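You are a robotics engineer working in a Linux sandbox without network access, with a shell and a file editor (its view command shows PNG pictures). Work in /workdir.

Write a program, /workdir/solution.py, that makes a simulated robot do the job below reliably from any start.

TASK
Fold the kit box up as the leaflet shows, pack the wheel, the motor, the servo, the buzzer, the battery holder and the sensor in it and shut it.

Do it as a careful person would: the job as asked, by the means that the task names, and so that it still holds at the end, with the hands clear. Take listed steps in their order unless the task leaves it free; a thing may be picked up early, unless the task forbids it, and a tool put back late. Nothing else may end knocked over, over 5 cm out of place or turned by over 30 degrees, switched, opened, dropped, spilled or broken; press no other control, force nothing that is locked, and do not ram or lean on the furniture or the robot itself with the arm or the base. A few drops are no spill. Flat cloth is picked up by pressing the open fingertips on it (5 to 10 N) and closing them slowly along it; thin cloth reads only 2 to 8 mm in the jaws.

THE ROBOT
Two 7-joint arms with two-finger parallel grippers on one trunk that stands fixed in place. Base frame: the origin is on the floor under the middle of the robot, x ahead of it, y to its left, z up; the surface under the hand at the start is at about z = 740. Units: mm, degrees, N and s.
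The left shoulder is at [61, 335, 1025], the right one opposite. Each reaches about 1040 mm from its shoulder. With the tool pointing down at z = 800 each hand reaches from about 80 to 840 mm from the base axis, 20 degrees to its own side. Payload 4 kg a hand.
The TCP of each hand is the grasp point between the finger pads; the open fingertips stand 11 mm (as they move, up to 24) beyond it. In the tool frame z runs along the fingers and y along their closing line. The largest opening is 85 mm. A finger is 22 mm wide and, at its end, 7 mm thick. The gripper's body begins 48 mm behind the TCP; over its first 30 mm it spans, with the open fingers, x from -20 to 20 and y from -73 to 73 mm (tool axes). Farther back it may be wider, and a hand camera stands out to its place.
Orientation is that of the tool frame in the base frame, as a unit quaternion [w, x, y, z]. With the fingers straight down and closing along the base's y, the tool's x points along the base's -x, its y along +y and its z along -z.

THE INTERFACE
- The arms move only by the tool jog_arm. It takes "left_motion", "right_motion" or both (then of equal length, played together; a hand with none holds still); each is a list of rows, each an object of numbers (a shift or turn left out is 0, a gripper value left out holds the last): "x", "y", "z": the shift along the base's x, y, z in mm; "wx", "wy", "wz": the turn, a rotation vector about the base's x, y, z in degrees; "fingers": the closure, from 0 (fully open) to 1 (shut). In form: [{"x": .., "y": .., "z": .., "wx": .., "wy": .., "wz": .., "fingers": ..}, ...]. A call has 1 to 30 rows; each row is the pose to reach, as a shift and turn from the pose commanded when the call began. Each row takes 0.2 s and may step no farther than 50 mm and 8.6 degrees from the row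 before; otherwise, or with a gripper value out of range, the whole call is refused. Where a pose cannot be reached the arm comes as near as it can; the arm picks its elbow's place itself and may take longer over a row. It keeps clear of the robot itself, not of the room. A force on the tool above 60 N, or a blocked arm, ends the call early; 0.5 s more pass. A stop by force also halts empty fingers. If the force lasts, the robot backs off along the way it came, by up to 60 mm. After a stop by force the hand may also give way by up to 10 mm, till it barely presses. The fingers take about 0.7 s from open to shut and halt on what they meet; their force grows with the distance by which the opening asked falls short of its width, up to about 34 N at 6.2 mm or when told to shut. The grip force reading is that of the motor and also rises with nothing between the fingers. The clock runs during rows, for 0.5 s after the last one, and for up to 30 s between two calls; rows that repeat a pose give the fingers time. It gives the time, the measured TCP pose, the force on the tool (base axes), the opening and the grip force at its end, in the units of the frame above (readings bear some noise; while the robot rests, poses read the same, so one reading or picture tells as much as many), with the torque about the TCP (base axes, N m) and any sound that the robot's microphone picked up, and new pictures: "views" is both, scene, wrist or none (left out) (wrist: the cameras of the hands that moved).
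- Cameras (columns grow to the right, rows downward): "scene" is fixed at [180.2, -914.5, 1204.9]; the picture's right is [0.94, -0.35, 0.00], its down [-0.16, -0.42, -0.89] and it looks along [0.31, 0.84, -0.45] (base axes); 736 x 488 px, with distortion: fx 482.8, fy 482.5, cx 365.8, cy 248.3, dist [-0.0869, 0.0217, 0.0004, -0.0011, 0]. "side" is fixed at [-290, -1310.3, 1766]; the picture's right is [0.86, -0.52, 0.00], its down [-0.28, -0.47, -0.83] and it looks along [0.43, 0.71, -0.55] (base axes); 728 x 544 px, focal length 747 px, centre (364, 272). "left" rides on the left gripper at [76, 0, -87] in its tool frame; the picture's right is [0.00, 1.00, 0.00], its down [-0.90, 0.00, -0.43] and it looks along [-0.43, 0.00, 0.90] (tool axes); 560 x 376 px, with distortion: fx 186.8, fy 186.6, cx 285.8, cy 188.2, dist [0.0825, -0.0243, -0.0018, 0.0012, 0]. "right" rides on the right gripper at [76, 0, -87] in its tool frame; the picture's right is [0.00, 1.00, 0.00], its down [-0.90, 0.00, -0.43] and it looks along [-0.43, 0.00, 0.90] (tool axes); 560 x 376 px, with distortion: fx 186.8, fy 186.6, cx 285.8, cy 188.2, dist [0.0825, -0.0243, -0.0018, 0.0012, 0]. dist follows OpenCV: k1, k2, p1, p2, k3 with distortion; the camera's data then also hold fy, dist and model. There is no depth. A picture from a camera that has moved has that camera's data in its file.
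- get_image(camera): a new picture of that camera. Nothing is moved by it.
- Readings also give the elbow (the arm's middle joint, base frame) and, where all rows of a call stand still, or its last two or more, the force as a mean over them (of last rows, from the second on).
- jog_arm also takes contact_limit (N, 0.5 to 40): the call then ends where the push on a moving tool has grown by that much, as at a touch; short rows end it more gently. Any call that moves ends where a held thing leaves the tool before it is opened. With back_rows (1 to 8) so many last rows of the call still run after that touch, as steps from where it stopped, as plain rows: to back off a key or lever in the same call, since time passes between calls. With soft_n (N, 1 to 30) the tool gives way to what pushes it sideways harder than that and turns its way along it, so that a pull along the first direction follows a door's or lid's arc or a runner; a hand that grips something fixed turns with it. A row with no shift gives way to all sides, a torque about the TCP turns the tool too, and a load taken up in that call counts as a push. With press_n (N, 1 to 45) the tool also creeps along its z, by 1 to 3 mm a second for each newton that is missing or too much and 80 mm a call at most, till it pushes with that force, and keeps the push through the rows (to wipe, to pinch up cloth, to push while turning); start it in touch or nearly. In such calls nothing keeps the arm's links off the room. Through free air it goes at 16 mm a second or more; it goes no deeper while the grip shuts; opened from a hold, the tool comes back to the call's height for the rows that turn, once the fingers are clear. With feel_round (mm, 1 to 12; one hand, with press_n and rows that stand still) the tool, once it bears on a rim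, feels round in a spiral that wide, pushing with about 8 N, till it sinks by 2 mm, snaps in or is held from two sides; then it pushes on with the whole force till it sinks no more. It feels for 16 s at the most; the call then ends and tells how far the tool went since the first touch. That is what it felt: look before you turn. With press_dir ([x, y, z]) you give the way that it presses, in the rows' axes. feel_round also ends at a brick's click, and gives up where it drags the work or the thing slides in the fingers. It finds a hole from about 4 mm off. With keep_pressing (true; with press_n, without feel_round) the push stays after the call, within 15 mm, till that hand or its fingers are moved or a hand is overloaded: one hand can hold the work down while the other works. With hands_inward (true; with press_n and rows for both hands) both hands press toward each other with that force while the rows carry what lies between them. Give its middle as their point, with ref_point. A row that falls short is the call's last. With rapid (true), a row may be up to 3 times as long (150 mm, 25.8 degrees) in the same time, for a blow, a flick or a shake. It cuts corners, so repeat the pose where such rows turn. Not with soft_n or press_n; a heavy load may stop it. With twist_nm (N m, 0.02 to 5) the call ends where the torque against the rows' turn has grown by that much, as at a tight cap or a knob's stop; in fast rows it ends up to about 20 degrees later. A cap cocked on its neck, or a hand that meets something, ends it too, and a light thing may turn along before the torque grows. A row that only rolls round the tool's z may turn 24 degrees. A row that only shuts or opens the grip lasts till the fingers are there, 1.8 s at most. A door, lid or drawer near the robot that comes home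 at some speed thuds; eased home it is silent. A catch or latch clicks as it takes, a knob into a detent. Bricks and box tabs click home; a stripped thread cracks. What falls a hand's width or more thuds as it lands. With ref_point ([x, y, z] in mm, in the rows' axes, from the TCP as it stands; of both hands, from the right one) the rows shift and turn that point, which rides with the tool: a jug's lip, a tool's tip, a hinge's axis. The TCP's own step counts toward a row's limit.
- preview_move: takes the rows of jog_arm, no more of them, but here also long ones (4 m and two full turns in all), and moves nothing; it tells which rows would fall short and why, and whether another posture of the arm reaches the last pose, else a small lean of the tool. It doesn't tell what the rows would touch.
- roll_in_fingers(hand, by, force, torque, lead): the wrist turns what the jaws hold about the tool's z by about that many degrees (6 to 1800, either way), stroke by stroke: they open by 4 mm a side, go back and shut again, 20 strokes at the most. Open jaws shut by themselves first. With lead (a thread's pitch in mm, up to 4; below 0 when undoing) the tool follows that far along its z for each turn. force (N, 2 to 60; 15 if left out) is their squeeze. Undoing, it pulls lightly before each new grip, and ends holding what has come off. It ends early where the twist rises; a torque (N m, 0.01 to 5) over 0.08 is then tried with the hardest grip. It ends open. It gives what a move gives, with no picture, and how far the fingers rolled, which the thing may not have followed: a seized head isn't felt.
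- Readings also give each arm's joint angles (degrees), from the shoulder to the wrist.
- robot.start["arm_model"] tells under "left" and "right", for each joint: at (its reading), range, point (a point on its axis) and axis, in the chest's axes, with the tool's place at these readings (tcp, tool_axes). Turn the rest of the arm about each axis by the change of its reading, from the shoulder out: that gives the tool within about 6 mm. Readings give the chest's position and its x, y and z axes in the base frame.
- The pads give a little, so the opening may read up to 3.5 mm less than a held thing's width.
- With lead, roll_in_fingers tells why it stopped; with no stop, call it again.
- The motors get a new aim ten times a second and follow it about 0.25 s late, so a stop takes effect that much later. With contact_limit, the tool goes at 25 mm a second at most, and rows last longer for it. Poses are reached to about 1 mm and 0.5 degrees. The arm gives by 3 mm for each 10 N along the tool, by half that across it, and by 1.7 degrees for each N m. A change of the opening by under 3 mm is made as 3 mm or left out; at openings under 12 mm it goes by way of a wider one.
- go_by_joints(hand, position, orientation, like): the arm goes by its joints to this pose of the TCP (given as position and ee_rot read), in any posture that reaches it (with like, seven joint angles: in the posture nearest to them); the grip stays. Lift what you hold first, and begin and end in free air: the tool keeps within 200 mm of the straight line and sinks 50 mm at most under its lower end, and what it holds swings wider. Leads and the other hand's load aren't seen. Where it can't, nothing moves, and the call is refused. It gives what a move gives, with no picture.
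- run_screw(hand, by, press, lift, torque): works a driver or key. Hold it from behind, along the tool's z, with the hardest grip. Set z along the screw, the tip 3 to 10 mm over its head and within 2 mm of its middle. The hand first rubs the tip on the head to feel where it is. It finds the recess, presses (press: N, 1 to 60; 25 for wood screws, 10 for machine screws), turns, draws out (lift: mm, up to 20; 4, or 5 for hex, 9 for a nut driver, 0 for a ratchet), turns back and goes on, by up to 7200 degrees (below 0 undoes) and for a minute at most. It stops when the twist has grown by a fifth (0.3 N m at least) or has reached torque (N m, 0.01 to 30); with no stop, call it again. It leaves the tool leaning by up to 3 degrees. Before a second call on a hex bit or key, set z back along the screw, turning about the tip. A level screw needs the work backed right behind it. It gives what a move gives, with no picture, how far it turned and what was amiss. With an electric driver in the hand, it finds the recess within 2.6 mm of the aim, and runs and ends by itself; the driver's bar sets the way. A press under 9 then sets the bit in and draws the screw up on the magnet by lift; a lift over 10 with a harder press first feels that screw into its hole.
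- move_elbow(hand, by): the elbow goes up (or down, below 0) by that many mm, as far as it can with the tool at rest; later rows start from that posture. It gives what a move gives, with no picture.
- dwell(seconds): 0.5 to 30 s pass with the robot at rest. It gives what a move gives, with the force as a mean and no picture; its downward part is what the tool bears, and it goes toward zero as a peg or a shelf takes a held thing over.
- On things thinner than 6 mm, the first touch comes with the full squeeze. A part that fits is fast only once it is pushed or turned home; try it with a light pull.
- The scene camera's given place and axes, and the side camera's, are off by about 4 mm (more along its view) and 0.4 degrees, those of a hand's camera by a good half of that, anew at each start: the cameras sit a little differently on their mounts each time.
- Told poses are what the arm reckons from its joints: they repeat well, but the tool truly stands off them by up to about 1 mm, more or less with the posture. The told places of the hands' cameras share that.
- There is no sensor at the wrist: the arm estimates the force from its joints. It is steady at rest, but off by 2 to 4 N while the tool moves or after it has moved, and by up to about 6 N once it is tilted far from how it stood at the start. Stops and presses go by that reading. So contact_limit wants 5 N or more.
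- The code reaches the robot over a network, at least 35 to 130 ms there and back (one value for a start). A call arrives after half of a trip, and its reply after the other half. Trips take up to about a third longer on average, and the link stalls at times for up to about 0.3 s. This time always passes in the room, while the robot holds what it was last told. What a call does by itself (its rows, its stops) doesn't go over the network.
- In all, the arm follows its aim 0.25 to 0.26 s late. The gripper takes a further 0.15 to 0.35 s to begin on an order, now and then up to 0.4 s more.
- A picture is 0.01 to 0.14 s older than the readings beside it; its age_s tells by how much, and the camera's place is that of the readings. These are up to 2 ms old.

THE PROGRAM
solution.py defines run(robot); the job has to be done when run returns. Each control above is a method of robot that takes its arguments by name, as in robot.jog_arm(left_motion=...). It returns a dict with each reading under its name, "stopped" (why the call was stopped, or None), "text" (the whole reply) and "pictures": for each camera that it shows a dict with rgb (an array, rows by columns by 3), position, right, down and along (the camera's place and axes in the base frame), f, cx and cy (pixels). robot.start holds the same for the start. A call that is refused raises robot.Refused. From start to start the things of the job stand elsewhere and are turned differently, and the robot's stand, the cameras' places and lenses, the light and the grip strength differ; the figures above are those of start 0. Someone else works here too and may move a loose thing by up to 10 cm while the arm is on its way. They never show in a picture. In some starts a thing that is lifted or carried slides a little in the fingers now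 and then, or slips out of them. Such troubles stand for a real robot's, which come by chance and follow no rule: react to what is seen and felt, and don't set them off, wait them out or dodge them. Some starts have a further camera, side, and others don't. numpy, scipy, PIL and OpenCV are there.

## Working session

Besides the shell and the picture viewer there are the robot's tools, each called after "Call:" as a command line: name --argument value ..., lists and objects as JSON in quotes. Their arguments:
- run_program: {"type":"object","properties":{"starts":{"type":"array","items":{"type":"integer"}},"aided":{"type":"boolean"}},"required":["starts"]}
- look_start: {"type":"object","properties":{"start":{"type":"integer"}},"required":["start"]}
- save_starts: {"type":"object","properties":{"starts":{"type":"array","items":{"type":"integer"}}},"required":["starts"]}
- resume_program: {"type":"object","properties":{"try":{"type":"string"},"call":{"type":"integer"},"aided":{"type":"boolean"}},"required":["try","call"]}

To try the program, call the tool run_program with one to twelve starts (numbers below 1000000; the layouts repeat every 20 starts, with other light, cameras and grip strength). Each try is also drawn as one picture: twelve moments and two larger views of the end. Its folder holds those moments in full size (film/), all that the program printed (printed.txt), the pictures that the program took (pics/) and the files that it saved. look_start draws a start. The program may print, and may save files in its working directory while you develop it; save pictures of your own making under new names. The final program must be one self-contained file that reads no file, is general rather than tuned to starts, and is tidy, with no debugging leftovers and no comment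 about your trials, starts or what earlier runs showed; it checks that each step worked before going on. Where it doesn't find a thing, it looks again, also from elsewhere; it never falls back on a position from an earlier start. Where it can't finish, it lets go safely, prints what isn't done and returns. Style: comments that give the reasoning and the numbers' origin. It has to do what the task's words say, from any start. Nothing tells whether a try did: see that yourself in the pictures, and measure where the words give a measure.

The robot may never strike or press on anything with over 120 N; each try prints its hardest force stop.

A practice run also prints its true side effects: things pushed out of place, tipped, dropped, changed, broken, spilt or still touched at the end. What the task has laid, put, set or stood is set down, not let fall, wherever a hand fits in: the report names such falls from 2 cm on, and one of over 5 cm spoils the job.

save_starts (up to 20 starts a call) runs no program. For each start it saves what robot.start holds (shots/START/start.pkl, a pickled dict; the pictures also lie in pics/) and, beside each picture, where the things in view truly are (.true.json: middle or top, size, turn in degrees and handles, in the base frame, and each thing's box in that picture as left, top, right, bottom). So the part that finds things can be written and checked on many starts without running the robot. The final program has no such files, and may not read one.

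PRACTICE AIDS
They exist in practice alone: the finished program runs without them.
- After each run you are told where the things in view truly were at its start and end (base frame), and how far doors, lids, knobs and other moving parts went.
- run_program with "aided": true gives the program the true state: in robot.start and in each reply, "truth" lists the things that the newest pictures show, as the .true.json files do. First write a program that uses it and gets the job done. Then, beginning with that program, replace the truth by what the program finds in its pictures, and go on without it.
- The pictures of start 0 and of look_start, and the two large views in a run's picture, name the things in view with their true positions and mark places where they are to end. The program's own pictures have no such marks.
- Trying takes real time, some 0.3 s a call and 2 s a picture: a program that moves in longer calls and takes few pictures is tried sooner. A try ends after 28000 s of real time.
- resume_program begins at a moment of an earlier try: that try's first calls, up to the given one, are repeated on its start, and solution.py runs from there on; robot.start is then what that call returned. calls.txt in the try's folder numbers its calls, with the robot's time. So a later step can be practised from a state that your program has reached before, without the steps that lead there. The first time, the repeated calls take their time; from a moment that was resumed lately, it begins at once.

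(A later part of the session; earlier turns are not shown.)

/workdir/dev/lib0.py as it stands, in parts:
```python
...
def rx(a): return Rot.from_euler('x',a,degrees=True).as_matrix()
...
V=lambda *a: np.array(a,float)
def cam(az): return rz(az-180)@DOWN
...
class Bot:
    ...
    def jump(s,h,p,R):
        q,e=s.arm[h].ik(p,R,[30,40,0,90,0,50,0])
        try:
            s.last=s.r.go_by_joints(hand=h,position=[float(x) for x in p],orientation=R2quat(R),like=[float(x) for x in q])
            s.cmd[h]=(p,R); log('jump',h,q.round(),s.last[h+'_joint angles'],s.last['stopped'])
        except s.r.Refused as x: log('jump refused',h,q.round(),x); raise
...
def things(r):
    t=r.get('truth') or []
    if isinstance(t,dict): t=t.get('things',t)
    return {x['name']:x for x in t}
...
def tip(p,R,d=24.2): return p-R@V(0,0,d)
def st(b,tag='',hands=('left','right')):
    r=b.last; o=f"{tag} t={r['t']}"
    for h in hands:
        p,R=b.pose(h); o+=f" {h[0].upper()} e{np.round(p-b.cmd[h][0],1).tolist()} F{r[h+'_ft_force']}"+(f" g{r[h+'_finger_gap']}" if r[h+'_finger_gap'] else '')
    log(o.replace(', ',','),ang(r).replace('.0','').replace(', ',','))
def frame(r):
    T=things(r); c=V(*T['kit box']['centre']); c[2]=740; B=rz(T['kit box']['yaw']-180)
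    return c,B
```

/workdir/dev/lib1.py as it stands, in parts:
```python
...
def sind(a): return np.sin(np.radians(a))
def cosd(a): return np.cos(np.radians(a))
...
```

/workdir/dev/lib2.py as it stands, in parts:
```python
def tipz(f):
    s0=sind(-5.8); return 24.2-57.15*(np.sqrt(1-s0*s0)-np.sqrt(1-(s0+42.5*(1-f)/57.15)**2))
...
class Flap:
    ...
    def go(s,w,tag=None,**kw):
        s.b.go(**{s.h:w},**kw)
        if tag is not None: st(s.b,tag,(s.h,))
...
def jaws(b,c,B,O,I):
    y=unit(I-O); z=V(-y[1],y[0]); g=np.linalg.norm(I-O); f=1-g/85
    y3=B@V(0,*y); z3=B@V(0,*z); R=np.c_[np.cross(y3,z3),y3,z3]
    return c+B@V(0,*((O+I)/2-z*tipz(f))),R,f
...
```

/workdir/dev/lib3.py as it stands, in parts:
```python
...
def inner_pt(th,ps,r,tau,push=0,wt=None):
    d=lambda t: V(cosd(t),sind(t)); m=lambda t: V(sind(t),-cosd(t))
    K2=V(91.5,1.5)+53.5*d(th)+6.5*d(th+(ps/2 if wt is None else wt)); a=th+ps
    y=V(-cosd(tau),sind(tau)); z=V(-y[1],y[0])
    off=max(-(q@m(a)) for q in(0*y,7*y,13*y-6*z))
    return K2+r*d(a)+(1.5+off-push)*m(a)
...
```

View /workdir/runs/023_start4/film.png

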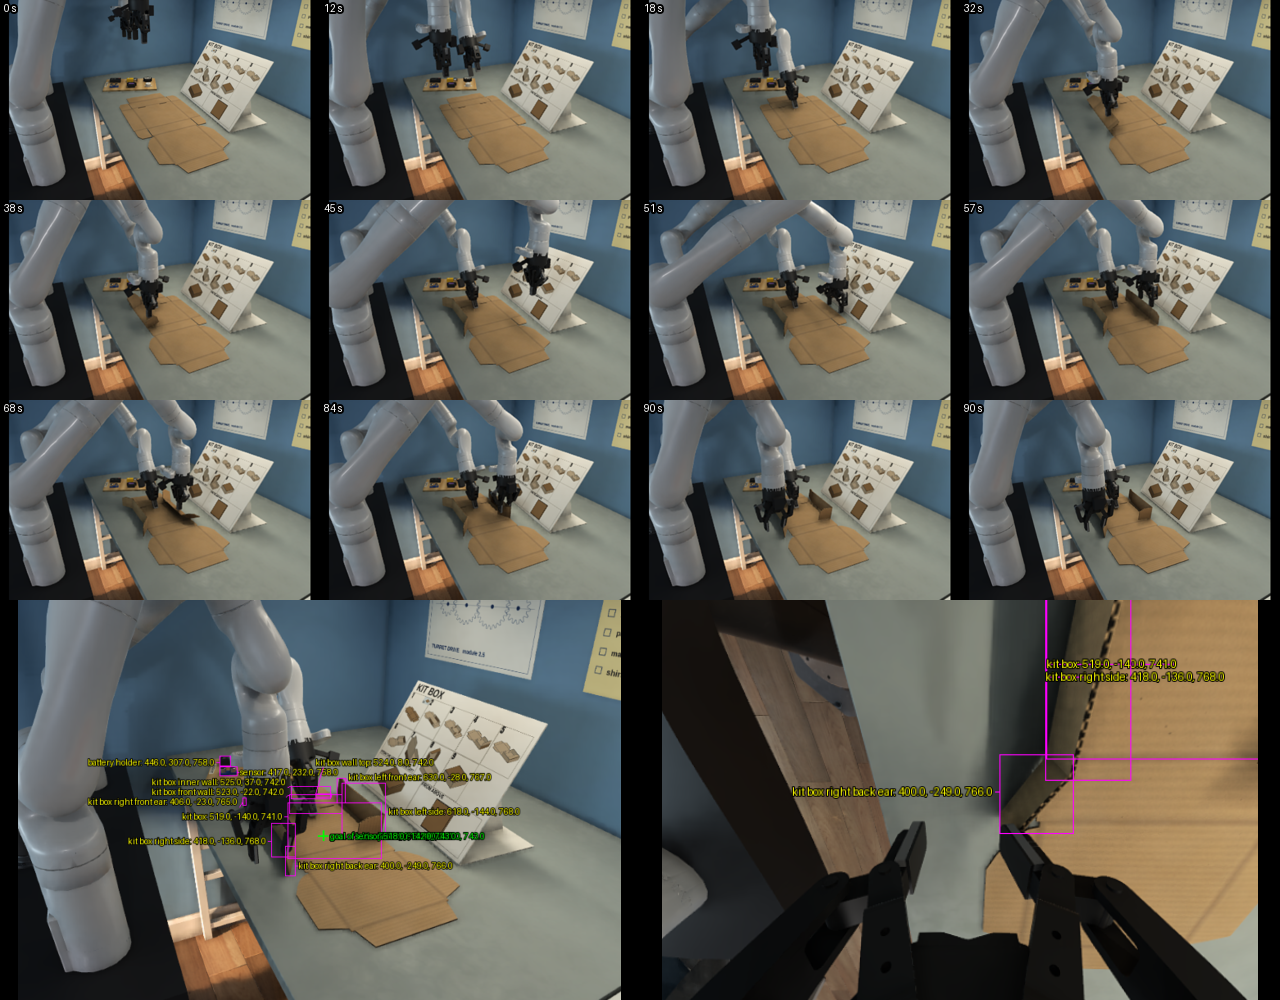

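View /workdir/runs/025_start4/film/05_98s.png

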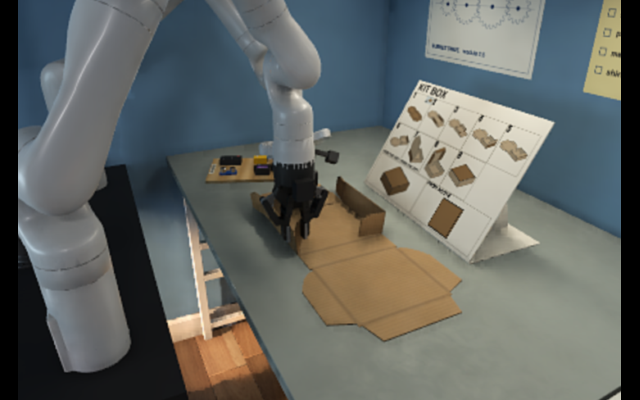

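```bash
cd /workdir && cat > dev/e14.py <<'EOF'
@main
def run(b):
    h='right'; s=-1; e=-1; high=100
    c,B=frame(b.last); R=B@cam(90)
    def P(ph,z=24,off=0,gap=55):
        d=V(-sind(ph),cosd(ph)); m=V(cosd(ph),sind(ph))
        q=V(np.interp(ph,[100,140],[100,96]),88.5)+42*d+m*(1.5+off+6.5*abs(m[0])+11*abs(m[1]))
        xi=q[0]+6.5
        if gap is None: gap=97.5-xi
        f=1-gap/85
        return tip(c+B@V(s*(xi+gap/2),e*q[1],z),R,tipz(f)),R,f
    st(b,'start')
    for w in [P(-30,high,8),P(-30,60,8),P(-30,24,8)]+[P(a) for a in np.arange(-15,126,15)]:
        b.go(right=[w],step=15); st(b,'')
EOF
./mk dev/lib0.py dev/lib1.py dev/lib2.py dev/lib3.py dev/e14.py
```

```text
(no output)
```

Call:
resume_program --try "runs/025_start4" --call 34 --aided true

```text
start 4: the program ran to its end; ended at 105 s after 13 calls; force stops 0; side effects: kit box is still touched; kit box right side is still touched; picture: runs/026_start4/film.png
truly, at the start (base frame, mm): kit box middle [517.0, -138.0, 741.0], turned 178.0 degrees; wheel middle [622.0, 239.0, 758.0], turned -112.0 degrees; kit box inside top [517.0, -140.0, 743.0], turned 178.0 degrees; motor middle [536.0, 271.0, 760.0], turned -20.0 degrees; servo middle [507.0, 198.0, 759.0], turned -25.0 degrees; buzzer middle [591.0, 161.0, 758.0], turned -27.0 degrees; battery holder middle [446.0, 307.0, 758.0], turned -24.0 degrees; sensor middle [417.0, 232.0, 758.0], turned -19.0 degrees; goods board middle [513.0, 237.0, 744.0], turned -112.0 degrees; kit box right side middle [394.0, -134.0, 741.0], turned to 0.0 degrees (shut 90.0, open 0.0); kit box right front ear middle [398.0, -17.0, 741.0], turned to -0.0 degrees (shut 90.0, open 0.0); kit box front wall middle [521.0, -20.0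, 741.0], turned to -0.0 degrees (shut 90.0, open 0.0); kit box wall top middle [522.0, 10.0, 741.0], turned to -0.0 degrees (shut 90.0, open 0.0); kit box inner wall middle [523.0, 40.0, 741.0], turned to -0.0 degrees (shut 90.0, open 0.0); kit box right back ear middle [391.0, -252.0, 741.0], turned to 0.0 degrees (shut 90.0, open 0.0); kit box back wall middle [514.0, -256.0, 741.0], turned to -0.0 degrees (shut 90.0, open 0.0)
truly, at the end (base frame, mm): kit box middle [527.0, -130.0, 747.0], turned -180.0 degrees; wheel middle [622.0, 239.0, 758.0], turned -112.0 degrees; kit box inside top [527.0, -132.0, 748.0], turned -180.0 degrees; motor middle [536.0, 271.0, 760.0], turned -20.0 degrees; servo middle [507.0, 198.0, 759.0], turned -25.0 degrees; buzzer middle [591.0, 161.0, 758.0], turned -27.0 degrees; battery holder middle [446.0, 307.0, 758.0], turned -24.0 degrees; sensor middle [417.0, 232.0, 758.0], turned -19.0 degrees; kit box right back ear middle [456.0, -243.0, 770.0], turned to 31.7 degrees (shut 90.0, open 0.0); kit box front wall middle [527.0, -12.0, 742.0], turned to 3.8 degrees (shut 90.0, open 0.0); kit box wall top middle [527.0, 18.0, 742.0], turned to -0.0 degrees (shut 90.0, open 0.0); kit box right side middle [442.0, -129.0, 771.0], turned to 116.3 degrees (shut 90.0, open 0.0); kit box right front ear middle [437.0, -12.0, 766.0], turned to -12.2 degrees (shut 90.0, open 0.0); kit box back wall middle [527.0, -248.0, 747.0], turned to -15.1 degrees (shut 90.0, open 0.0); kit box left side middle [626.0, -129.0, 773.0], turned to 83.8 degrees (shut 90.0, open 0.0); kit box inner wall middle [527.0, 47.0, 742.0], turned to -0.0 degrees (shut 90.0, open 0.0)
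truly, parts that move: kit box right side turns from 90 (shut) to 0 (open) degrees: 0 at the start, 0 to 146.9 on the way, 116.3 at the end; kit box right front ear turns from 90 (shut) to 0 (open) degrees: -0 at the start, -27.9 to -0 on the way, -12.2 at the end; kit box front wall turns from 90 (shut) to 0 (open) degrees: -0 at the start, -0 to 3.8 on the way, 3.8 at the end; kit box wall top turns from 90 (shut) to 0 (open) degrees: -0 at the start, -0 to -0 on the way, -0 at the end; kit box inner wall turns from 90 (shut) to 0 (open) degrees: -0 at the start, -0 to -0 on the way, -0 at the end; kit box right back ear turns from 90 (shut) to 0 (open) degrees: 0 at the start, -27.9 to 31.9 on the way, 31.7 at the end; kit box back wall turns from 90 (shut) to 0 (open) degrees: -0 at the start, -15.1 to 0.1 on the way, -15.1 at the end; kit box right lid wing turns from 90 (shut) to 0 (open) degrees: 0 at the start, 0 to 0.1 on the way, 0.1 at the end
```

```bash
cd /workdir && ./lg 200 | grep -v -E "^(jump|hold|pre|liftA|both|\('f'|  STOP.*held)"
```

```text
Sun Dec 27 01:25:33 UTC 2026
runs/026_start4
start t=89.4 L e[0.0,0.0,0.0] F[-3.2,0.7,34.8] R e[0.0,0.0,0.0] F[-1.5,0.9,-2.8] g55.6 LS=84 RS=85 LF=-13 RF=-12 LB=86 box[518,-140,741] 178
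 t=93.6 L e[0.0,0.0,0.0] F[-3.1,1.0,34.9] R e[0.9,-0.0,-0.2] F[-0.4,0.3,-1.5] g55.6 LS=84 RS=85 LF=-13 RF=-12 RB=-12 box[518,-140,741] 178
 t=95.5 L e[0.1,0.0,0.0] F[-3.2,0.8,34.9] R e[0.2,-0.0,-0.1] F[-2.5,2.1,-1.0] g55.6 LS=84 RS=85 LF=-13 RF=-12 RB=-12 box[518,-140,741] 178
 t=96.7 L e[0.1,0.0,0.0] F[-3.3,0.9,34.7] R e[-0.5,-0.3,-0.3] F[-2.4,0.1,-0.5] g55.6 LS=84 RS=85 LF=-13 RF=-12 RB=-12 box[518,-140,741] 178
 t=97.6 L e[0.1,0.0,0.0] F[-3.3,1.0,35.2] R e[0.4,0.0,-0.0] F[-1.6,0.3,-0.3] g55.6 LS=84 RS=85 LF=-13 RF=-12 RB=-12 box[518,-140,741] 178
 t=98.4 L e[0.1,0.0,0.0] F[-3.2,0.8,35.0] R e[0.3,-0.0,-0.3] F[-3.3,2.4,0.1] g55.6 LS=84 RS=87 RF=-12 RB=0 box[518,-140,741] 178
 t=99.2 L e[0.1,0.0,0.0] F[-3.3,0.9,35.0] R e[0.9,-0.6,0.4] F[-2.9,1.5,-0.7] g55.6 LS=84 RS=90 RF=-12 RB=10 box[518,-140,741] 178
 t=100.0 L e[0.1,0.0,0.0] F[-3.0,0.7,34.7] R e[1.0,-0.3,-0.0] F[-2.7,0.7,-2.0] g55.3 LS=84 RS=94 RF=-12 RB=20 box[518,-140,741] 178
 t=100.7 L e[0.1,0.0,0.0] F[-3.1,0.6,34.5] R e[-1.6,-1.0,0.5] F[-6.6,-1.2,0.0] g55.3 LS=84 RS=94 RF=-12 RB=29 box[518,-140,741] 178
 t=101.5 L e[0.3,0.1,0.8] F[-3.2,1.6,35.8] R e[-2.5,-5.5,0.8] F[-9.6,-9.1,3.0] g56.0 RS=102 RF=-12 RB=30 FW=2 BW=-5 box[518,-139,743] 178 tilt1
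 t=102.3 L e[3.0,3.2,1.2] F[-1.1,5.2,37.5] R e[-4.3,-6.4,0.5] F[-8.2,-12.8,0.5] g56.3 LS=84 RS=106 RF=-12 RB=30 FW=2 BW=-8 box[522,-136,744] 179 tilt2
 t=103.0 L e[5.2,6.2,1.9] F[-0.3,7.6,36.9] R e[-3.7,-9.0,0.6] F[-11.5,-17.6,4.1] g57.2 LS=84 RS=111 RF=-12 RB=31 FW=3 BW=-11 box[525,-133,746] 179 tilt3
 t=103.8 L e[5.3,6.4,2.3] F[-0.3,8.0,36.8] R e[-5.3,-11.8,0.7] F[-11.3,-21.7,6.0] g57.6 LS=84 RS=116 RF=-12 RB=32 FW=4 BW=-15 box[525,-133,747] 179 tilt3
 t=104.6 L e[6.6,8.9,2.5] F[2.1,5.5,26.3] R e[-4.8,-12.3,3.0] F[-11.4,-20.4,3.8] g59.2 LS=84 RS=116 RF=-12 RB=32 FW=4 BW=-15 box[527,-130,747] -180 tilt3
```

```bash
cd /workdir && grep -E " 195\.1 " runs/025_start4/calls.txt; cat >> dev/lib3.py <<'EOF'
def earz(b):
    T=things(b.last); return [T[k]['centre'][2]-740 for k in('kit box left front ear','kit box right front ear') if k in T]
def front_crease(b,h='left'):
    c,B=frame(b.last); R_=(h,)
    def G(th,ps,f,r=46.7,comp=0):
        d=lambda t: V(cosd(t),sind(t)); a=th+ps
        p=V(91.5,1.5)+(53.5-comp)*d(th)+6.5*d(th+max(ps/2,ps-10))+r*d(a)
        return c+B@V(0,*p),B@rx(a-90)@cam(0),f
    b.go(left=[(b.cmd[h][0]+Z*60,b.cmd[h][1])]); b.jump(h,*G(50,0,0,110)[:2])
    b.go(left=[G(50,0,.4,110),G(50,0,.4)]); b.go(left=[G(50,0,1)]); st(b,'grip',R_)
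    for th,ps,cp in((50,15,4),(50,30,5),(45,50,4),(30,75,3),(18,100,2),(8,118,2)):
        b.go(left=[G(th,ps,1,comp=cp)],astep=4,step=10); st(b,(th,ps),R_)
    b.go(left=[b.cmd[h]]*20); st(b,'dwell',R_)
    b.go(left=[G(20,65,1)],astep=4,step=10); st(b,'back',R_)
    b.go(left=[G(20,65,.4)]); b.go(left=[G(20,65,.4,100)]); st(b,'free',R_)
def front_roll(b,h='left'):
    c,B=frame(b.last); R_=(h,)
    J=lambda O,I: jaws(b,c,B,V(*O),V(*I))
    dv=50*V(-cosd(45),sind(45)); JI=lambda I: J(V(*I)-dv,I)
    b.go(left=[JI((190,130)),JI((185,60))])
    for th,ps in((30,64),(45,68),(60,74),(72,82),(80,90)):
        I=inner_pt(th,ps,35,45,1,ps-6)
        b.go(left=[JI(I)],step=8); st(b,('in',th,ps,I.round().tolist()),R_)
    for ps in (100,112,125,140):
        O=V(93.5,36 if ps<110 else 30); I=inner_pt(90,ps,36,0,2,90)
        b.go(left=[J(O,I)],astep=4); st(b,('ps',ps,earz(b)),R_)
    for g,z in((30,25),(20,24),(12,22)):
        b.go(left=[J((93,z),(93-g,z))]*2,step=4); st(b,('g',g,earz(b)),R_)
    p,R,f=J((93,22),(83,22))
    b.go(left=[(p,R,1)]*10); st(b,'pinch',R_)
    b.go(left=[(p,R,.6)]*5); st(b,'open',R_)
    b.go(left=[(p+Z*100,R,.6)]); st(b,'up',R_)
EOF
cat > dev/e15.py <<'EOF'
@main
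def run(b):
    front_crease(b); front_roll(b)
EOF
./mk dev/lib0.py dev/lib1.py dev/lib2.py dev/lib3.py dev/e15.py
```

```text
73 195.1 s jog_arm
```

Call:
resume_program --try "runs/025_start4" --call 73 --aided true

```text
start 4: the program ran to its end; ended at 248 s after 30 calls; force stops 0; side effects: kit box is still touched; picture: runs/027_start4/film.png
truly, at the start (base frame, mm): kit box middle [517.0, -138.0, 741.0], turned 178.0 degrees; wheel middle [622.0, 239.0, 758.0], turned -112.0 degrees; kit box inside top [517.0, -140.0, 743.0], turned 178.0 degrees; motor middle [536.0, 271.0, 760.0], turned -20.0 degrees; servo middle [507.0, 198.0, 759.0], turned -25.0 degrees; buzzer middle [591.0, 161.0, 758.0], turned -27.0 degrees; battery holder middle [446.0, 307.0, 758.0], turned -24.0 degrees; sensor middle [417.0, 232.0, 758.0], turned -19.0 degrees; goods board middle [513.0, 237.0, 744.0], turned -112.0 degrees; kit box right side middle [394.0, -134.0, 741.0], turned to 0.0 degrees (shut 90.0, open 0.0); kit box right front ear middle [398.0, -17.0, 741.0], turned to -0.0 degrees (shut 90.0, open 0.0); kit box front wall middle [521.0, -20.0, 741.0], turned to -0.0 degrees (shut 90.0, open 0.0); kit box wall top middle [522.0, 10.0, 741.0], turned to -0.0 degrees (shut 90.0, open 0.0); kit box inner wall middle [523.0, 40.0, 741.0], turned to -0.0 degrees (shut 90.0, open 0.0); kit box right back ear middle [391.0, -252.0, 741.0], turned to 0.0 degrees (shut 90.0, open 0.0); kit box back wall middle [514.0, -256.0, 741.0], turned to -0.0 degrees (shut 90.0, open 0.0)
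truly, at the end (base frame, mm): kit box middle [524.0, -133.0, 741.0], turned 180.0 degrees; wheel middle [622.0, 239.0, 758.0], turned -112.0 degrees; kit box inside top [524.0, -135.0, 743.0], turned 180.0 degrees; motor middle [536.0, 271.0, 760.0], turned -20.0 degrees; servo middle [507.0, 198.0, 759.0], turned -25.0 degrees; buzzer middle [591.0, 161.0, 758.0], turned -27.0 degrees; battery holder middle [446.0, 307.0, 758.0], turned -24.0 degrees; sensor middle [417.0, 232.0, 758.0], turned -19.0 degrees; kit box back wall middle [523.0, -251.0, 742.0], turned to 0.3 degrees (shut 90.0, open 0.0); kit box right back ear middle [454.0, -223.0, 770.0], turned to 85.9 degrees (shut 90.0, open 0.0); kit box left back ear middle [593.0, -224.0, 770.0], turned to 86.2 degrees (shut 90.0, open 0.0); kit box inner wall middle [525.0, -30.0, 802.0], turned to 73.0 degrees (shut 90.0, open 0.0); kit box wall top middle [525.0, -8.0, 787.0], turned to 26.4 degrees (shut 90.0, open 0.0); kit box right side middle [426.0, -132.0, 768.0], turned to 85.9 degrees (shut 90.0, open 0.0); kit box left side middle [622.0, -134.0, 768.0], turned to 86.3 degrees (shut 90.0, open 0.0); kit box front wall middle [525.0, -25.0, 763.0], turned to 51.9 degrees (shut 90.0, open 0.0)
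truly, parts that move: kit box right side turns from 90 (shut) to 0 (open) degrees: 0 at the start, 0 to 90.6 on the way, 85.9 at the end; kit box right front ear turns from 90 (shut) to 0 (open) degrees: -0 at the start, -12.2 to 148.4 on the way, 86.3 at the end; kit box front wall turns from 90 (shut) to 0 (open) degrees: -0 at the start, -0 to 90.5 on the way, 51.9 at the end; kit box wall top turns from 90 (shut) to 0 (open) degrees: -0 at the start, -0 to 56.8 on the way, 26.4 at the end; kit box inner wall turns from 90 (shut) to 0 (open) degrees: -0 at the start, -0 to 125 on the way, 73 at the end; kit box right back ear turns from 90 (shut) to 0 (open) degrees: 0 at the start, -12.1 to 148 on the way, 85.9 at the end; kit box back wall turns from 90 (shut) to 0 (open) degrees: -0 at the start, -0 to 0.3 on the way, 0.3 at the end; kit box left back ear turns from 90 (shut) to 0 (open) degrees: 86.4 at the start, 86.2 to 86.4 on the way, 86.2 at the end
```

```bash
cd /workdir && ./lg 200 | grep -v -E "^(jump|hold|pre|liftA|both|\('f'|  STOP.*held)"
```

```text
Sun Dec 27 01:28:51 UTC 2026
runs/027_start4
grip t=204.1 L e[0.4,0.4,-0.1] F[0.6,0.4,-0.1] g3.2 RS=83 LF=86 RF=86 LB=86 RB=86 FW=49 WT=1 IW=1 box[524,-133,741] 180
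(50,15) t=205.5 L e[0.3,1.4,4.3] F[-2.0,3.8,5.8] g3.2 RS=83 LF=86 RF=86 LB=86 RB=86 FW=52 WT=6 IW=7 box[524,-133,741] 180
(50,30) t=206.9 L e[0.3,0.5,6.4] F[-2.5,3.9,10.0] g3.2 RS=83 LF=86 RF=86 LB=86 RB=86 FW=54 WT=13 IW=13 box[524,-133,741] 180
(45,50) t=208.2 L e[0.2,1.5,5.8] F[-1.0,4.2,9.8] g3.2 RS=83 LF=86 RF=86 LB=86 RB=86 FW=50 WT=15 IW=29 box[524,-133,741] 180
(30,75) t=209.4 L e[0.1,3.0,5.1] F[-0.7,6.5,8.5] g3.2 RS=83 LF=86 RF=86 LB=86 RB=86 FW=36 WT=16 IW=54 box[524,-133,741] 180
(18,100) t=210.8 L e[0.3,5.4,3.4] F[-1.3,8.3,7.1] g3.2 RS=83 LF=86 RF=86 LB=86 RB=86 FW=24 WT=16 IW=80 box[524,-133,741] 180
(8,118) t=211.8 L e[0.3,7.4,2.5] F[-1.1,10.8,6.0] g3.2 RS=83 LF=86 RF=86 LB=86 RB=86 FW=14 WT=15 IW=100 box[524,-133,741] 180
dwell t=216.4 L e[0.5,7.3,2.3] F[-0.6,10.6,5.3] g3.2 RS=83 LF=86 RF=86 LB=86 RB=86 FW=14 WT=14 IW=101 box[524,-133,741] 180
back t=219.2 L e[0.6,1.3,0.6] F[0.2,2.1,1.8] g3.2 RS=83 LF=86 RF=86 LB=86 RB=86 FW=24 WT=4 IW=58 box[524,-133,741] 180
free t=221.5 L e[-0.2,-0.4,0.7] F[-0.9,1.0,0.1] g51.1 LS=83 RS=83 RF=86 LB=86 RB=86 FW=26 WT=4 IW=57 box[524,-133,741] 180
('in',30,64,[141.0,70.0]) t=225.5 L e[-0.4,-0.2,0.1] F[1.5,0.6,-0.1] g51.1 RS=83 LF=86 RF=86 LB=86 RB=86 FW=35 WT=4 IW=57 box[524,-133,741] 180
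('in',45,68,[117.0,79.0]) t=226.9 L e[-0.2,0.0,-0.1] F[-0.1,0.3,-0.6] g51.1 RS=83 LF=86 RF=86 LB=86 RB=86 FW=51 WT=4 IW=61 box[524,-133,741] 180
('in',60,74,[90.0,79.0]) t=228.2 L e[0.2,0.4,0.2] F[-1.5,1.1,0.4] g51.1 RS=83 LF=86 RF=86 LB=86 RB=86 FW=65 WT=6 IW=69 box[524,-133,741] 180
('in',72,82,[71.0,72.0]) t=229.4 L e[0.1,0.6,0.2] F[-0.9,0.4,1.2] g51.7 RS=83 LF=87 RF=87 LB=86 RB=86 FW=76 WT=7 IW=76 box[524,-133,741] 180
('in',80,90,[60.0,63.0]) t=230.4 L e[0.1,-0.2,1.4] F[-0.8,0.6,1.4] g51.7 RS=83 LF=89 RF=89 LB=86 RB=86 FW=85 WT=8 IW=82 box[524,-133,741] 180
('ps',100,[31.0,31.0]) t=232.6 L e[0.1,0.2,1.5] F[-1.2,1.1,0.6] g46.1 RS=83 LF=90 RF=89 LB=86 RB=86 FW=89 WT=10 IW=97 box[524,-133,741] 180
('ps',112,[31.0,31.0]) t=233.8 L e[0.3,-0.1,1.5] F[-0.9,0.8,1.1] g43.2 RS=83 LF=90 RF=90 LB=86 RB=86 FW=89 WT=12 IW=106 box[524,-133,741] 180
('ps',125,[31.0,31.0]) t=235.0 L e[0.3,-1.0,2.4] F[-1.9,0.2,3.9] g37.6 RS=83 LF=90 RF=90 LB=86 RB=86 FW=90 WT=12 IW=115 box[524,-133,741] 180
('ps',140,[31.0,31.0]) t=236.7 L e[0.3,-2.3,5.0] F[-1.6,0.7,6.7] g36.0 RS=84 LF=90 RF=90 LB=86 RB=86 FW=90 WT=17 IW=116 box[524,-133,741] 180
('g',30,[31.0,31.0]) t=238.4 L e[0.0,-1.5,5.5] F[-1.2,-0.9,6.9] g32.4 RS=85 LF=90 RF=90 LB=86 RB=86 FW=90 WT=18 IW=119 box[524,-133,741] 180
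('g',20,[30.0,30.0]) t=239.6 L e[0.1,-4.1,5.3] F[0.2,-3.5,6.1] g27.5 RS=85 LF=90 RF=90 LB=86 RB=86 FW=90 WT=23 IW=121 box[524,-133,741] 180
('g',12,[30.0,30.0]) t=241.3 L e[0.2,-4.6,4.8] F[0.2,-5.4,6.0] g20.0 RS=86 LF=90 RF=90 LB=86 RB=86 FW=90 WT=32 IW=125 box[524,-133,741] 180
pinch t=244.9 L e[0.4,-0.5,0.5] F[1.6,-2.6,0.2] g9.2 RS=88 LF=90 RF=90 LB=86 RB=86 FW=90 WT=57 IW=122 box[524,-133,741] 180
open t=246.9 L e[0.1,-0.1,0.4] F[1.6,-2.5,-0.4] g34.7 RS=88 LF=90 RF=90 LB=86 RB=86 FW=89 WT=43 IW=114 box[524,-133,741] 180
up t=248.0 L e[-0.2,1.3,0.0] F[-0.3,-0.4,-2.9] g34.4 LS=86 RS=86 RF=86 LB=86 RB=86 FW=52 WT=26 IW=73 box[524,-133,741] 180
```

```bash
cd /workdir && grep -E " (241\.3|244\.9) " runs/027_start4/calls.txt; cat > dev/e16.py <<'EOF'
@main
def run(b):
    c,B=frame(b.last); h='left'; R_=(h,)
    p,R,f=jaws(b,c,B,V(93,22),V(83,22))
    b.go(left=[(p,R,1)]*8); st(b,'pinch',R_)
    for dz in (4,8,12,15):
        b.go(left=[(p-Z*dz,R,1)]*8,allow=True); st(b,dz,R_)
    b.go(left=[(p,R,1)]*3)
    b.go(left=[(p,R,.6)]*5); st(b,'open',R_)
    b.go(left=[(p+Z*100,R,.6)]); st(b,'up',R_)
EOF
./mk dev/lib0.py dev/lib1.py dev/lib2.py dev/lib3.py dev/e16.py
```

```text
100 241.3 s jog_arm
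101 244.9 s jog_arm
```

Call:
resume_program --try "runs/027_start4" --call 100 --aided true

```text
start 4: the program ran to its end; ended at 258 s after 8 calls; force stops 0; side effects: kit box is still touched; picture: runs/028_start4/film.png
truly, at the start (base frame, mm): kit box middle [517.0, -138.0, 741.0], turned 178.0 degrees; wheel middle [622.0, 239.0, 758.0], turned -112.0 degrees; kit box inside top [517.0, -140.0, 743.0], turned 178.0 degrees; motor middle [536.0, 271.0, 760.0], turned -20.0 degrees; servo middle [507.0, 198.0, 759.0], turned -25.0 degrees; buzzer middle [591.0, 161.0, 758.0], turned -27.0 degrees; battery holder middle [446.0, 307.0, 758.0], turned -24.0 degrees; sensor middle [417.0, 232.0, 758.0], turned -19.0 degrees; goods board middle [513.0, 237.0, 744.0], turned -112.0 degrees; kit box right side middle [394.0, -134.0, 741.0], turned to 0.0 degrees (shut 90.0, open 0.0); kit box right front ear middle [398.0, -17.0, 741.0], turned to -0.0 degrees (shut 90.0, open 0.0); kit box front wall middle [521.0, -20.0, 741.0], turned to -0.0 degrees (shut 90.0, open 0.0); kit box wall top middle [522.0, 10.0, 741.0], turned to -0.0 degrees (shut 90.0, open 0.0); kit box inner wall middle [523.0, 40.0, 741.0], turned to -0.0 degrees (shut 90.0, open 0.0); kit box right back ear middle [391.0, -252.0, 741.0], turned to 0.0 degrees (shut 90.0, open 0.0); kit box back wall middle [514.0, -256.0, 741.0], turned to -0.0 degrees (shut 90.0, open 0.0)
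truly, at the end (base frame, mm): kit box middle [524.0, -133.0, 741.0], turned 180.0 degrees; wheel middle [622.0, 239.0, 758.0], turned -112.0 degrees; kit box inside top [524.0, -134.0, 743.0], turned 180.0 degrees; motor middle [536.0, 271.0, 760.0], turned -20.0 degrees; servo middle [507.0, 198.0, 759.0], turned -25.0 degrees; buzzer middle [591.0, 161.0, 758.0], turned -27.0 degrees; battery holder middle [446.0, 307.0, 758.0], turned -24.0 degrees; sensor middle [417.0, 232.0, 758.0], turned -19.0 degrees; kit box back wall middle [523.0, -251.0, 742.0], turned to 0.2 degrees (shut 90.0, open 0.0); kit box right back ear middle [454.0, -223.0, 770.0], turned to 85.9 degrees (shut 90.0, open 0.0); kit box left back ear middle [593.0, -223.0, 770.0], turned to 86.1 degrees (shut 90.0, open 0.0); kit box inner wall middle [524.0, -32.0, 800.0], turned to 72.9 degrees (shut 90.0, open 0.0); kit box wall top middle [525.0, -8.0, 787.0], turned to 33.8 degrees (shut 90.0, open 0.0); kit box right side middle [426.0, -132.0, 768.0], turned to 85.9 degrees (shut 90.0, open 0.0); kit box front wall middle [525.0, -25.0, 763.0], turned to 52.1 degrees (shut 90.0, open 0.0); kit box left side middle [622.0, -133.0, 768.0], turned to 86.3 degrees (shut 90.0, open 0.0)
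truly, parts that move: kit box right side turns from 90 (shut) to 0 (open) degrees: 0 at the start, 0 to 85.9 on the way, 85.9 at the end; kit box right front ear turns from 90 (shut) to 0 (open) degrees: -0 at the start, -0 to 90.4 on the way, 89.5 at the end; kit box front wall turns from 90 (shut) to 0 (open) degrees: -0 at the start, -0 to 90.5 on the way, 52.1 at the end; kit box wall top turns from 90 (shut) to 0 (open) degrees: -0 at the start, -0 to 61 on the way, 33.8 at the end; kit box inner wall turns from 90 (shut) to 0 (open) degrees: -0 at the start, -0 to 125 on the way, 72.9 at the end; kit box right back ear turns from 90 (shut) to 0 (open) degrees: 0 at the start, 0 to 85.9 on the way, 85.9 at the end; kit box back wall turns from 90 (shut) to 0 (open) degrees: -0 at the start, -0 to 0.2 on the way, 0.2 at the end; kit box left back ear turns from 90 (shut) to 0 (open) degrees: 86.2 at the start, 86.1 to 86.2 on the way, 86.1 at the end
```

```bash
cd /workdir && ./lg 200 | grep -v -E "^(jump|hold|pre|liftA|both|\('f'|  STOP.*held)"
```

```text
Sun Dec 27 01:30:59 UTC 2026
runs/028_start4
pinch t=244.3 L e[0.3,-0.3,-0.2] F[1.9,-7.1,5.1] g9.2 LF=90 RF=90 LB=86 RB=86 FW=90 WT=58 IW=121 box[524,-133,741] 180
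4 t=246.5 L e[0.3,-0.3,3.6] F[0.4,-5.1,9.9] g9.2 LF=90 RF=90 LB=86 RB=86 FW=90 WT=60 IW=120 box[524,-133,741] 180
8 t=248.7 L e[0.3,-0.3,7.6] F[-1.3,-3.5,16.0] g9.2 LF=90 RF=90 LB=86 RB=86 FW=90 WT=60 IW=119 box[524,-133,741] 180
12 t=250.9 L e[0.3,-0.3,11.3] F[-3.5,-1.7,22.8] g9.2 LF=90 RF=90 LB=86 RB=86 FW=90 WT=61 IW=119 box[524,-133,741] 180
15 t=253.1 L e[0.9,-0.1,11.2] F[-2.9,-1.3,23.2] g9.2 LF=90 RF=90 LB=86 RB=86 FW=90 WT=61 IW=119 box[524,-133,741] 180
open t=257.1 L e[0.0,-0.1,-2.9] F[0.2,-1.9,0.7] g34.7 LF=90 RF=90 LB=86 RB=86 FW=89 WT=50 IW=108 box[524,-133,741] 180
up t=258.4 L e[-0.7,5.0,-4.2] F[0.2,-0.2,-1.5] g34.4 LS=86 RS=86 LB=86 RB=86 FW=52 WT=34 IW=73 box[524,-133,741] 180
```

```bash
cd /workdir && cat >> dev/lib3.py <<'EOF'
def front_crease(b,h='left',deep=3.5):
    c,B=frame(b.last); R_=(h,)
    def G(th,ps,f,out=0):
        d=lambda t: V(cosd(t),sind(t)); a=th+ps
        p=V(91.5,1.5)+53.5*d(th)+(6.5-deep+24.2+out)*d(a)
        return c+B@V(0,*p),B@rx(a-90)@cam(0),f
    b.go(left=[(b.cmd[h][0]+Z*60,b.cmd[h][1])]); b.jump(h,*G(50,0,0,90)[:2])
    b.go(left=[G(50,0,.5,90),G(50,0,.5)]); b.go(left=[G(50,0,1)]); st(b,'grip',R_)
    for th,ps in((48,15),(45,30),(40,50),(30,75),(20,95),(15,108)):
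        b.go(left=[G(th,ps,1)],astep=4,step=10); st(b,(th,ps),R_)
    b.go(left=[b.cmd[h]]*20); st(b,'dwell',R_)
    b.go(left=[G(25,60,1)],astep=4,step=10); st(b,'back',R_)
    b.go(left=[G(25,60,.6)]); b.go(left=[G(25,60,.6,80)]); st(b,'free',R_)
EOF
./mk dev/lib0.py dev/lib1.py dev/lib2.py dev/lib3.py dev/e15.py
```

```text
(no output)
```

Call:
resume_program --try "runs/025_start4" --call 73 --aided true

```text
start 4: the program ran to its end; ended at 249 s after 33 calls; force stops 0; side effects: kit box is still touched; picture: runs/029_start4/film.png
truly, at the start (base frame, mm): kit box middle [517.0, -138.0, 741.0], turned 178.0 degrees; wheel middle [622.0, 239.0, 758.0], turned -112.0 degrees; kit box inside top [517.0, -140.0, 743.0], turned 178.0 degrees; motor middle [536.0, 271.0, 760.0], turned -20.0 degrees; servo middle [507.0, 198.0, 759.0], turned -25.0 degrees; buzzer middle [591.0, 161.0, 758.0], turned -27.0 degrees; battery holder middle [446.0, 307.0, 758.0], turned -24.0 degrees; sensor middle [417.0, 232.0, 758.0], turned -19.0 degrees; goods board middle [513.0, 237.0, 744.0], turned -112.0 degrees; kit box right side middle [394.0, -134.0, 741.0], turned to 0.0 degrees (shut 90.0, open 0.0); kit box right front ear middle [398.0, -17.0, 741.0], turned to -0.0 degrees (shut 90.0, open 0.0); kit box front wall middle [521.0, -20.0, 741.0], turned to -0.0 degrees (shut 90.0, open 0.0); kit box wall top middle [522.0, 10.0, 741.0], turned to -0.0 degrees (shut 90.0, open 0.0); kit box inner wall middle [523.0, 40.0, 741.0], turned to -0.0 degrees (shut 90.0, open 0.0); kit box right back ear middle [391.0, -252.0, 741.0], turned to 0.0 degrees (shut 90.0, open 0.0); kit box back wall middle [514.0, -256.0, 741.0], turned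 to -0.0 degrees (shut 90.0, open 0.0)
truly, at the end (base frame, mm): kit box middle [524.0, -133.0, 741.0], turned 180.0 degrees; wheel middle [622.0, 239.0, 758.0], turned -112.0 degrees; kit box inside top [524.0, -134.0, 743.0], turned 180.0 degrees; motor middle [536.0, 271.0, 760.0], turned -20.0 degrees; servo middle [507.0, 198.0, 759.0], turned -25.0 degrees; buzzer middle [591.0, 161.0, 758.0], turned -27.0 degrees; battery holder middle [446.0, 307.0, 758.0], turned -24.0 degrees; sensor middle [417.0, 232.0, 758.0], turned -19.0 degrees; kit box back wall middle [523.0, -251.0, 741.0], turned to 0.2 degrees (shut 90.0, open 0.0); kit box right back ear middle [454.0, -223.0, 770.0], turned to 85.9 degrees (shut 90.0, open 0.0); kit box inner wall middle [525.0, -32.0, 805.0], turned to 34.3 degrees (shut 90.0, open 0.0); kit box left back ear middle [593.0, -223.0, 770.0], turned to 86.2 degrees (shut 90.0, open 0.0); kit box wall top middle [525.0, -9.0, 786.0], turned to 57.7 degrees (shut 90.0, open 0.0); kit box right side middle [426.0, -132.0, 768.0], turned to 85.9 degrees (shut 90.0, open 0.0); kit box left side middle [622.0, -133.0, 768.0], turned to 86.3 degrees (shut 90.0, open 0.0); kit box front wall middle [525.0, -24.0, 762.0], turned to 51.7 degrees (shut 90.0, open 0.0)
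truly, parts that move: kit box right side turns from 90 (shut) to 0 (open) degrees: 0 at the start, 0 to 85.9 on the way, 85.9 at the end; kit box right front ear turns from 90 (shut) to 0 (open) degrees: -0 at the start, -0 to 102.6 on the way, 89.5 at the end; kit box front wall turns from 90 (shut) to 0 (open) degrees: -0 at the start, -0 to 90.5 on the way, 51.7 at the end; kit box wall top turns from 90 (shut) to 0 (open) degrees: -0 at the start, -0 to 98.3 on the way, 57.7 at the end; kit box inner wall turns from 90 (shut) to 0 (open) degrees: -0 at the start, -0 to 63.6 on the way, 34.3 at the end; kit box right back ear turns from 90 (shut) to 0 (open) degrees: 0 at the start, 0 to 85.9 on the way, 85.9 at the end; kit box back wall turns from 90 (shut) to 0 (open) degrees: -0 at the start, -0 to 0.2 on the way, 0.2 at the end; kit box left back ear turns from 90 (shut) to 0 (open) degrees: 86.2 at the start, 86.2 to 86.2 on the way, 86.2 at the end
```

```bash
cd /workdir && ./lg 200 | grep -v -E "^(jump|hold|pre|liftA|both|\('f'|  STOP.*held)"
```

```text
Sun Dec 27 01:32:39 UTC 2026
runs/029_start4
grip t=202.8 L e[0.2,0.0,-0.7] F[-0.4,0.0,1.4] g3.2 LF=86 RF=86 LB=86 RB=86 FW=49 WT=1 box[524,-133,741] 180
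(48,15) t=204.2 L e[0.1,-0.4,-0.1] F[2.3,-1.7,0.4] g3.2 LF=86 RF=86 LB=86 RB=86 FW=49 WT=8 IW=6 box[524,-133,741] 180
(45,30) t=205.5 L e[-0.1,-1.2,1.5] F[-0.2,-1.5,2.0] g3.2 LF=86 RF=86 LB=86 RB=86 FW=48 WT=14 IW=12 box[524,-133,741] 180
(40,50) t=206.9 L e[0.0,-0.2,1.4] F[-1.3,-1.5,3.9] g3.6 LF=86 RF=86 LB=86 RB=86 FW=42 WT=33 IW=14 box[524,-133,741] 180
(30,75) t=208.3 L e[0.1,0.1,2.2] F[0.7,0.5,4.5] g3.6 LF=86 RF=86 LB=86 RB=86 FW=32 WT=58 IW=14 box[524,-133,741] 180
(20,95) t=209.4 L e[0.2,0.1,2.0] F[0.4,0.0,3.4] g3.2 LF=86 RF=86 LB=86 RB=86 FW=21 WT=81 IW=12 box[524,-133,741] 180
(15,108) t=210.4 L e[0.1,0.1,1.2] F[-3.6,2.4,3.3] g3.2 LF=86 RF=86 LB=86 RB=86 FW=15 WT=96 IW=11 box[524,-133,741] 180
dwell t=215.1 L e[0.1,0.1,1.1] F[-2.9,2.3,2.9] g3.2 LF=86 RF=86 LB=86 RB=86 FW=15 WT=97 IW=10 box[524,-133,741] 180
back t=217.6 L e[0.2,-0.7,0.9] F[1.4,3.0,3.3] g2.9 LF=86 RF=86 LB=86 RB=86 FW=26 WT=59 IW=1 box[524,-133,741] 180
free t=220.0 L e[-0.2,-0.1,-0.0] F[0.4,0.3,-0.1] g34.0 LS=83 RS=83 LB=86 RB=86 FW=28 WT=55 IW=1 box[524,-133,741] 180
('in',30,64,[141.0,70.0]) t=223.9 L e[0.3,-0.9,-0.6] F[0.0,-0.1,-0.3] g50.0 RS=83 RF=86 LB=86 RB=86 FW=35 WT=55 IW=1 box[524,-133,741] 180
('in',45,68,[117.0,79.0]) t=225.3 L e[0.0,-0.3,-0.2] F[1.0,0.7,-0.2] g50.0 LF=86 RF=86 LB=86 RB=86 FW=50 WT=58 IW=1 box[524,-133,741] 180
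('in',60,74,[90.0,79.0]) t=226.7 L e[0.1,-0.0,-0.6] F[0.9,1.0,0.0] g50.0 LF=86 RF=86 LB=86 RB=86 FW=64 WT=66 IW=2 box[524,-133,741] 180
('in',72,82,[71.0,72.0]) t=227.8 L e[0.1,0.2,0.3] F[-0.3,0.9,0.8] g50.0 LF=87 RF=87 LB=86 RB=86 FW=75 WT=75 IW=3 box[524,-133,741] 180
('in',80,90,[60.0,63.0]) t=228.8 L e[0.0,-0.8,1.7] F[0.1,0.7,2.3] g50.4 LF=97 RF=98 LB=86 RB=86 FW=84 WT=77 IW=6 box[524,-133,741] 180
('ps',100,[28.0,28.0]) t=231.6 L e[0.2,-0.2,1.4] F[-1.0,-0.4,1.5] g46.1 LF=93 RF=94 LB=86 RB=86 FW=90 WT=90 IW=8 box[524,-133,741] 180
('ps',112,[28.0,28.0]) t=232.9 L e[0.2,-0.9,2.3] F[-0.7,-0.5,2.4] g43.6 LF=92 RF=93 LB=86 RB=86 FW=90 WT=97 IW=11 box[524,-133,741] 180
('ps',125,[28.0,28.0]) t=234.1 L e[0.5,-1.3,3.4] F[-2.3,0.3,5.2] g38.3 LF=92 RF=93 LB=86 RB=86 FW=90 WT=98 IW=20 box[524,-133,741] 180
('ps',140,[28.0,28.0]) t=236.8 L e[0.5,-0.3,3.0] F[-0.3,1.5,5.6] g33.1 LF=91 RF=91 LB=86 RB=86 FW=90 WT=98 IW=39 box[524,-133,741] 180
('g',30,[28.0,28.0]) t=239.3 L e[0.7,-0.7,3.3] F[-0.8,0.2,5.4] g30.4 LF=90 RF=90 LB=86 RB=86 FW=90 WT=98 IW=42 box[524,-133,741] 180
('g',20,[28.0,28.0]) t=241.1 L e[0.7,-1.4,2.1] F[0.8,-1.6,2.6] g22.3 LF=90 RF=90 LB=86 RB=86 FW=90 WT=98 IW=56 box[524,-133,741] 180
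('g',12,[28.0,28.0]) t=242.2 L e[0.4,-3.2,3.5] F[-0.3,-3.6,4.0] g19.6 LF=90 RF=90 LB=86 RB=86 FW=89 WT=97 IW=63 box[524,-133,741] 180
pinch t=244.8 L e[0.4,-4.0,3.6] F[-0.3,-4.2,4.3] g19.6 LF=90 RF=90 LB=86 RB=86 FW=89 WT=96 IW=64 box[524,-133,741] 180
open t=247.7 L e[0.1,-4.9,5.3] F[0.1,-0.3,2.1] g34.7 LF=90 RF=90 LB=86 RB=86 FW=88 WT=93 IW=50 box[524,-133,741] 180
up t=248.8 L e[0.0,0.7,-0.1] F[0.1,0.1,-1.0] g34.4 LS=86 RS=86 LB=86 RB=86 FW=52 WT=58 IW=34 box[524,-133,741] 180
```

```bash
cd /workdir && grep -E " (239\.3|241\.1|242\.2) " runs/029_start4/calls.txt; cat > dev/e16.py <<'EOF'
@main
def run(b):
    c,B=frame(b.last); h='left'; R_=(h,)
    for g,z in((14,24),(12,27),(10,30),(10,34),(10,38)):
        p,R,f=jaws(b,c,B,V(93,z),V(93-g,z))
        b.go(left=[(p,R,1)]*5); st(b,(g,z,b.last['left_finger_force']),R_)
    b.go(left=[(p,R,.6)]*5); st(b,'open',R_)
    b.go(left=[(p+Z*100,R,.6)]); st(b,'up',R_)
EOF
./mk dev/lib0.py dev/lib1.py dev/lib2.py dev/lib3.py dev/e16.py
```

```text
101 239.3 s jog_arm
102 241.1 s jog_arm
103 242.2 s jog_arm
```

Call:
resume_program --try "runs/029_start4" --call 102 --aided true

```text
start 4: the program ran to its end; ended at 253 s after 7 calls; force stops 0; side effects: kit box is still touched; picture: runs/030_start4/film.png
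truly, at the start (base frame, mm): kit box middle [517.0, -138.0, 741.0], turned 178.0 degrees; wheel middle [622.0, 239.0, 758.0], turned -112.0 degrees; kit box inside top [517.0, -140.0, 743.0], turned 178.0 degrees; motor middle [536.0, 271.0, 760.0], turned -20.0 degrees; servo middle [507.0, 198.0, 759.0], turned -25.0 degrees; buzzer middle [591.0, 161.0, 758.0], turned -27.0 degrees; battery holder middle [446.0, 307.0, 758.0], turned -24.0 degrees; sensor middle [417.0, 232.0, 758.0], turned -19.0 degrees; goods board middle [513.0, 237.0, 744.0], turned -112.0 degrees; kit box right side middle [394.0, -134.0, 741.0], turned to 0.0 degrees (shut 90.0, open 0.0); kit box right front ear middle [398.0, -17.0, 741.0], turned to -0.0 degrees (shut 90.0, open 0.0); kit box front wall middle [521.0, -20.0, 741.0], turned to -0.0 degrees (shut 90.0, open 0.0); kit box wall top middle [522.0, 10.0, 741.0], turned to -0.0 degrees (shut 90.0, open 0.0); kit box inner wall middle [523.0, 40.0, 741.0], turned to -0.0 degrees (shut 90.0, open 0.0); kit box right back ear middle [391.0, -252.0, 741.0], turned to 0.0 degrees (shut 90.0, open 0.0); kit box back wall middle [514.0, -256.0, 741.0], turned to -0.0 degrees (shut 90.0, open 0.0)
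truly, at the end (base frame, mm): kit box middle [522.0, -130.0, 741.0], turned -179.0 degrees; wheel middle [622.0, 239.0, 758.0], turned -112.0 degrees; kit box inside top [522.0, -132.0, 743.0], turned -179.0 degrees; motor middle [536.0, 271.0, 760.0], turned -20.0 degrees; servo middle [507.0, 198.0, 759.0], turned -25.0 degrees; buzzer middle [591.0, 161.0, 758.0], turned -27.0 degrees; battery holder middle [446.0, 307.0, 758.0], turned -24.0 degrees; sensor middle [417.0, 232.0, 758.0], turned -19.0 degrees; kit box back wall middle [523.0, -249.0, 742.0], turned to 0.2 degrees (shut 90.0, open 0.0); kit box right back ear middle [454.0, -222.0, 770.0], turned to 85.9 degrees (shut 90.0, open 0.0); kit box left back ear middle [592.0, -220.0, 770.0], turned to 86.2 degrees (shut 90.0, open 0.0); kit box inner wall middle [521.0, -30.0, 804.0], turned to 37.4 degrees (shut 90.0, open 0.0); kit box right side middle [424.0, -132.0, 768.0], turned to 85.9 degrees (shut 90.0, open 0.0); kit box wall top middle [521.0, -7.0, 786.0], turned to 57.7 degrees (shut 90.0, open 0.0); kit box left side middle [620.0, -129.0, 768.0], turned to 86.3 degrees (shut 90.0, open 0.0); kit box front wall middle [521.0, -22.0, 762.0], turned to 51.7 degrees (shut 90.0, open 0.0)
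truly, parts that move: kit box right side turns from 90 (shut) to 0 (open) degrees: 0 at the start, 0 to 85.9 on the way, 85.9 at the end; kit box right front ear turns from 90 (shut) to 0 (open) degrees: -0 at the start, -0 to 102.6 on the way, 89.5 at the end; kit box front wall turns from 90 (shut) to 0 (open) degrees: -0 at the start, -0 to 90.5 on the way, 51.7 at the end; kit box wall top turns from 90 (shut) to 0 (open) degrees: -0 at the start, -0 to 98.3 on the way, 57.7 at the end; kit box inner wall turns from 90 (shut) to 0 (open) degrees: -0 at the start, -0 to 67.2 on the way, 37.4 at the end; kit box right back ear turns from 90 (shut) to 0 (open) degrees: 0 at the start, 0 to 85.9 on the way, 85.9 at the end; kit box back wall turns from 90 (shut) to 0 (open) degrees: -0 at the start, -0 to 1.8 on the way, 0.2 at the end; kit box left back ear turns from 90 (shut) to 0 (open) degrees: 86.2 at the start, 86.2 to 86.2 on the way, 86.2 at the end
```

```bash
cd /workdir && ./lg 200 | grep -v -E "^(jump|hold|pre|liftA|both|\('f')"
```

```text
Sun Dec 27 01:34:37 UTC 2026
runs/030_start4
(14,24,16.0) t=242.7 L e[0.5,-2.5,1.3] F[2.0,-4.6,2.0] g20.0 LF=90 RF=90 LB=86 RB=86 FW=89 WT=97 IW=62 box[524,-133,741] 180
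(12,27,20.7) t=244.2 L e[0.1,-2.9,-1.8] F[2.7,-6.5,-2.2] g19.6 LF=90 RF=90 LB=86 RB=86 FW=89 WT=96 IW=64 box[524,-132,741] 180
(10,30,20.7) t=245.8 L e[-1.2,-3.0,-4.7] F[2.0,-7.6,-6.3] g19.6 LF=90 RF=90 LB=86 RB=86 FW=89 WT=96 IW=64 box[523,-131,741] -180
(10,34,21.5) t=247.4 L e[-2.1,-2.6,-6.3] F[2.0,-7.4,-8.2] g19.6 LF=90 RF=90 LB=86 RB=86 FW=89 WT=95 IW=65 BW=1 box[523,-131,743] -180 tilt1
(10,38,20.6) t=249.0 L e[-2.8,-2.7,-7.3] F[1.7,-7.5,-10.3] g19.3 LF=90 RF=90 LB=86 RB=86 FW=89 WT=94 IW=67 BW=2 box[522,-130,744] -179 tilt2
open t=251.9 L e[-3.0,-3.5,-7.7] F[0.0,-1.3,1.6] g34.4 LF=90 RF=90 LB=86 RB=86 FW=88 WT=88 IW=52 box[522,-130,741] -179
up t=253.1 L e[-0.6,2.5,-1.8] F[0.8,-0.5,-0.6] g34.0 LS=86 RS=86 LB=86 RB=86 FW=52 WT=58 IW=37 box[522,-130,741] -179
```

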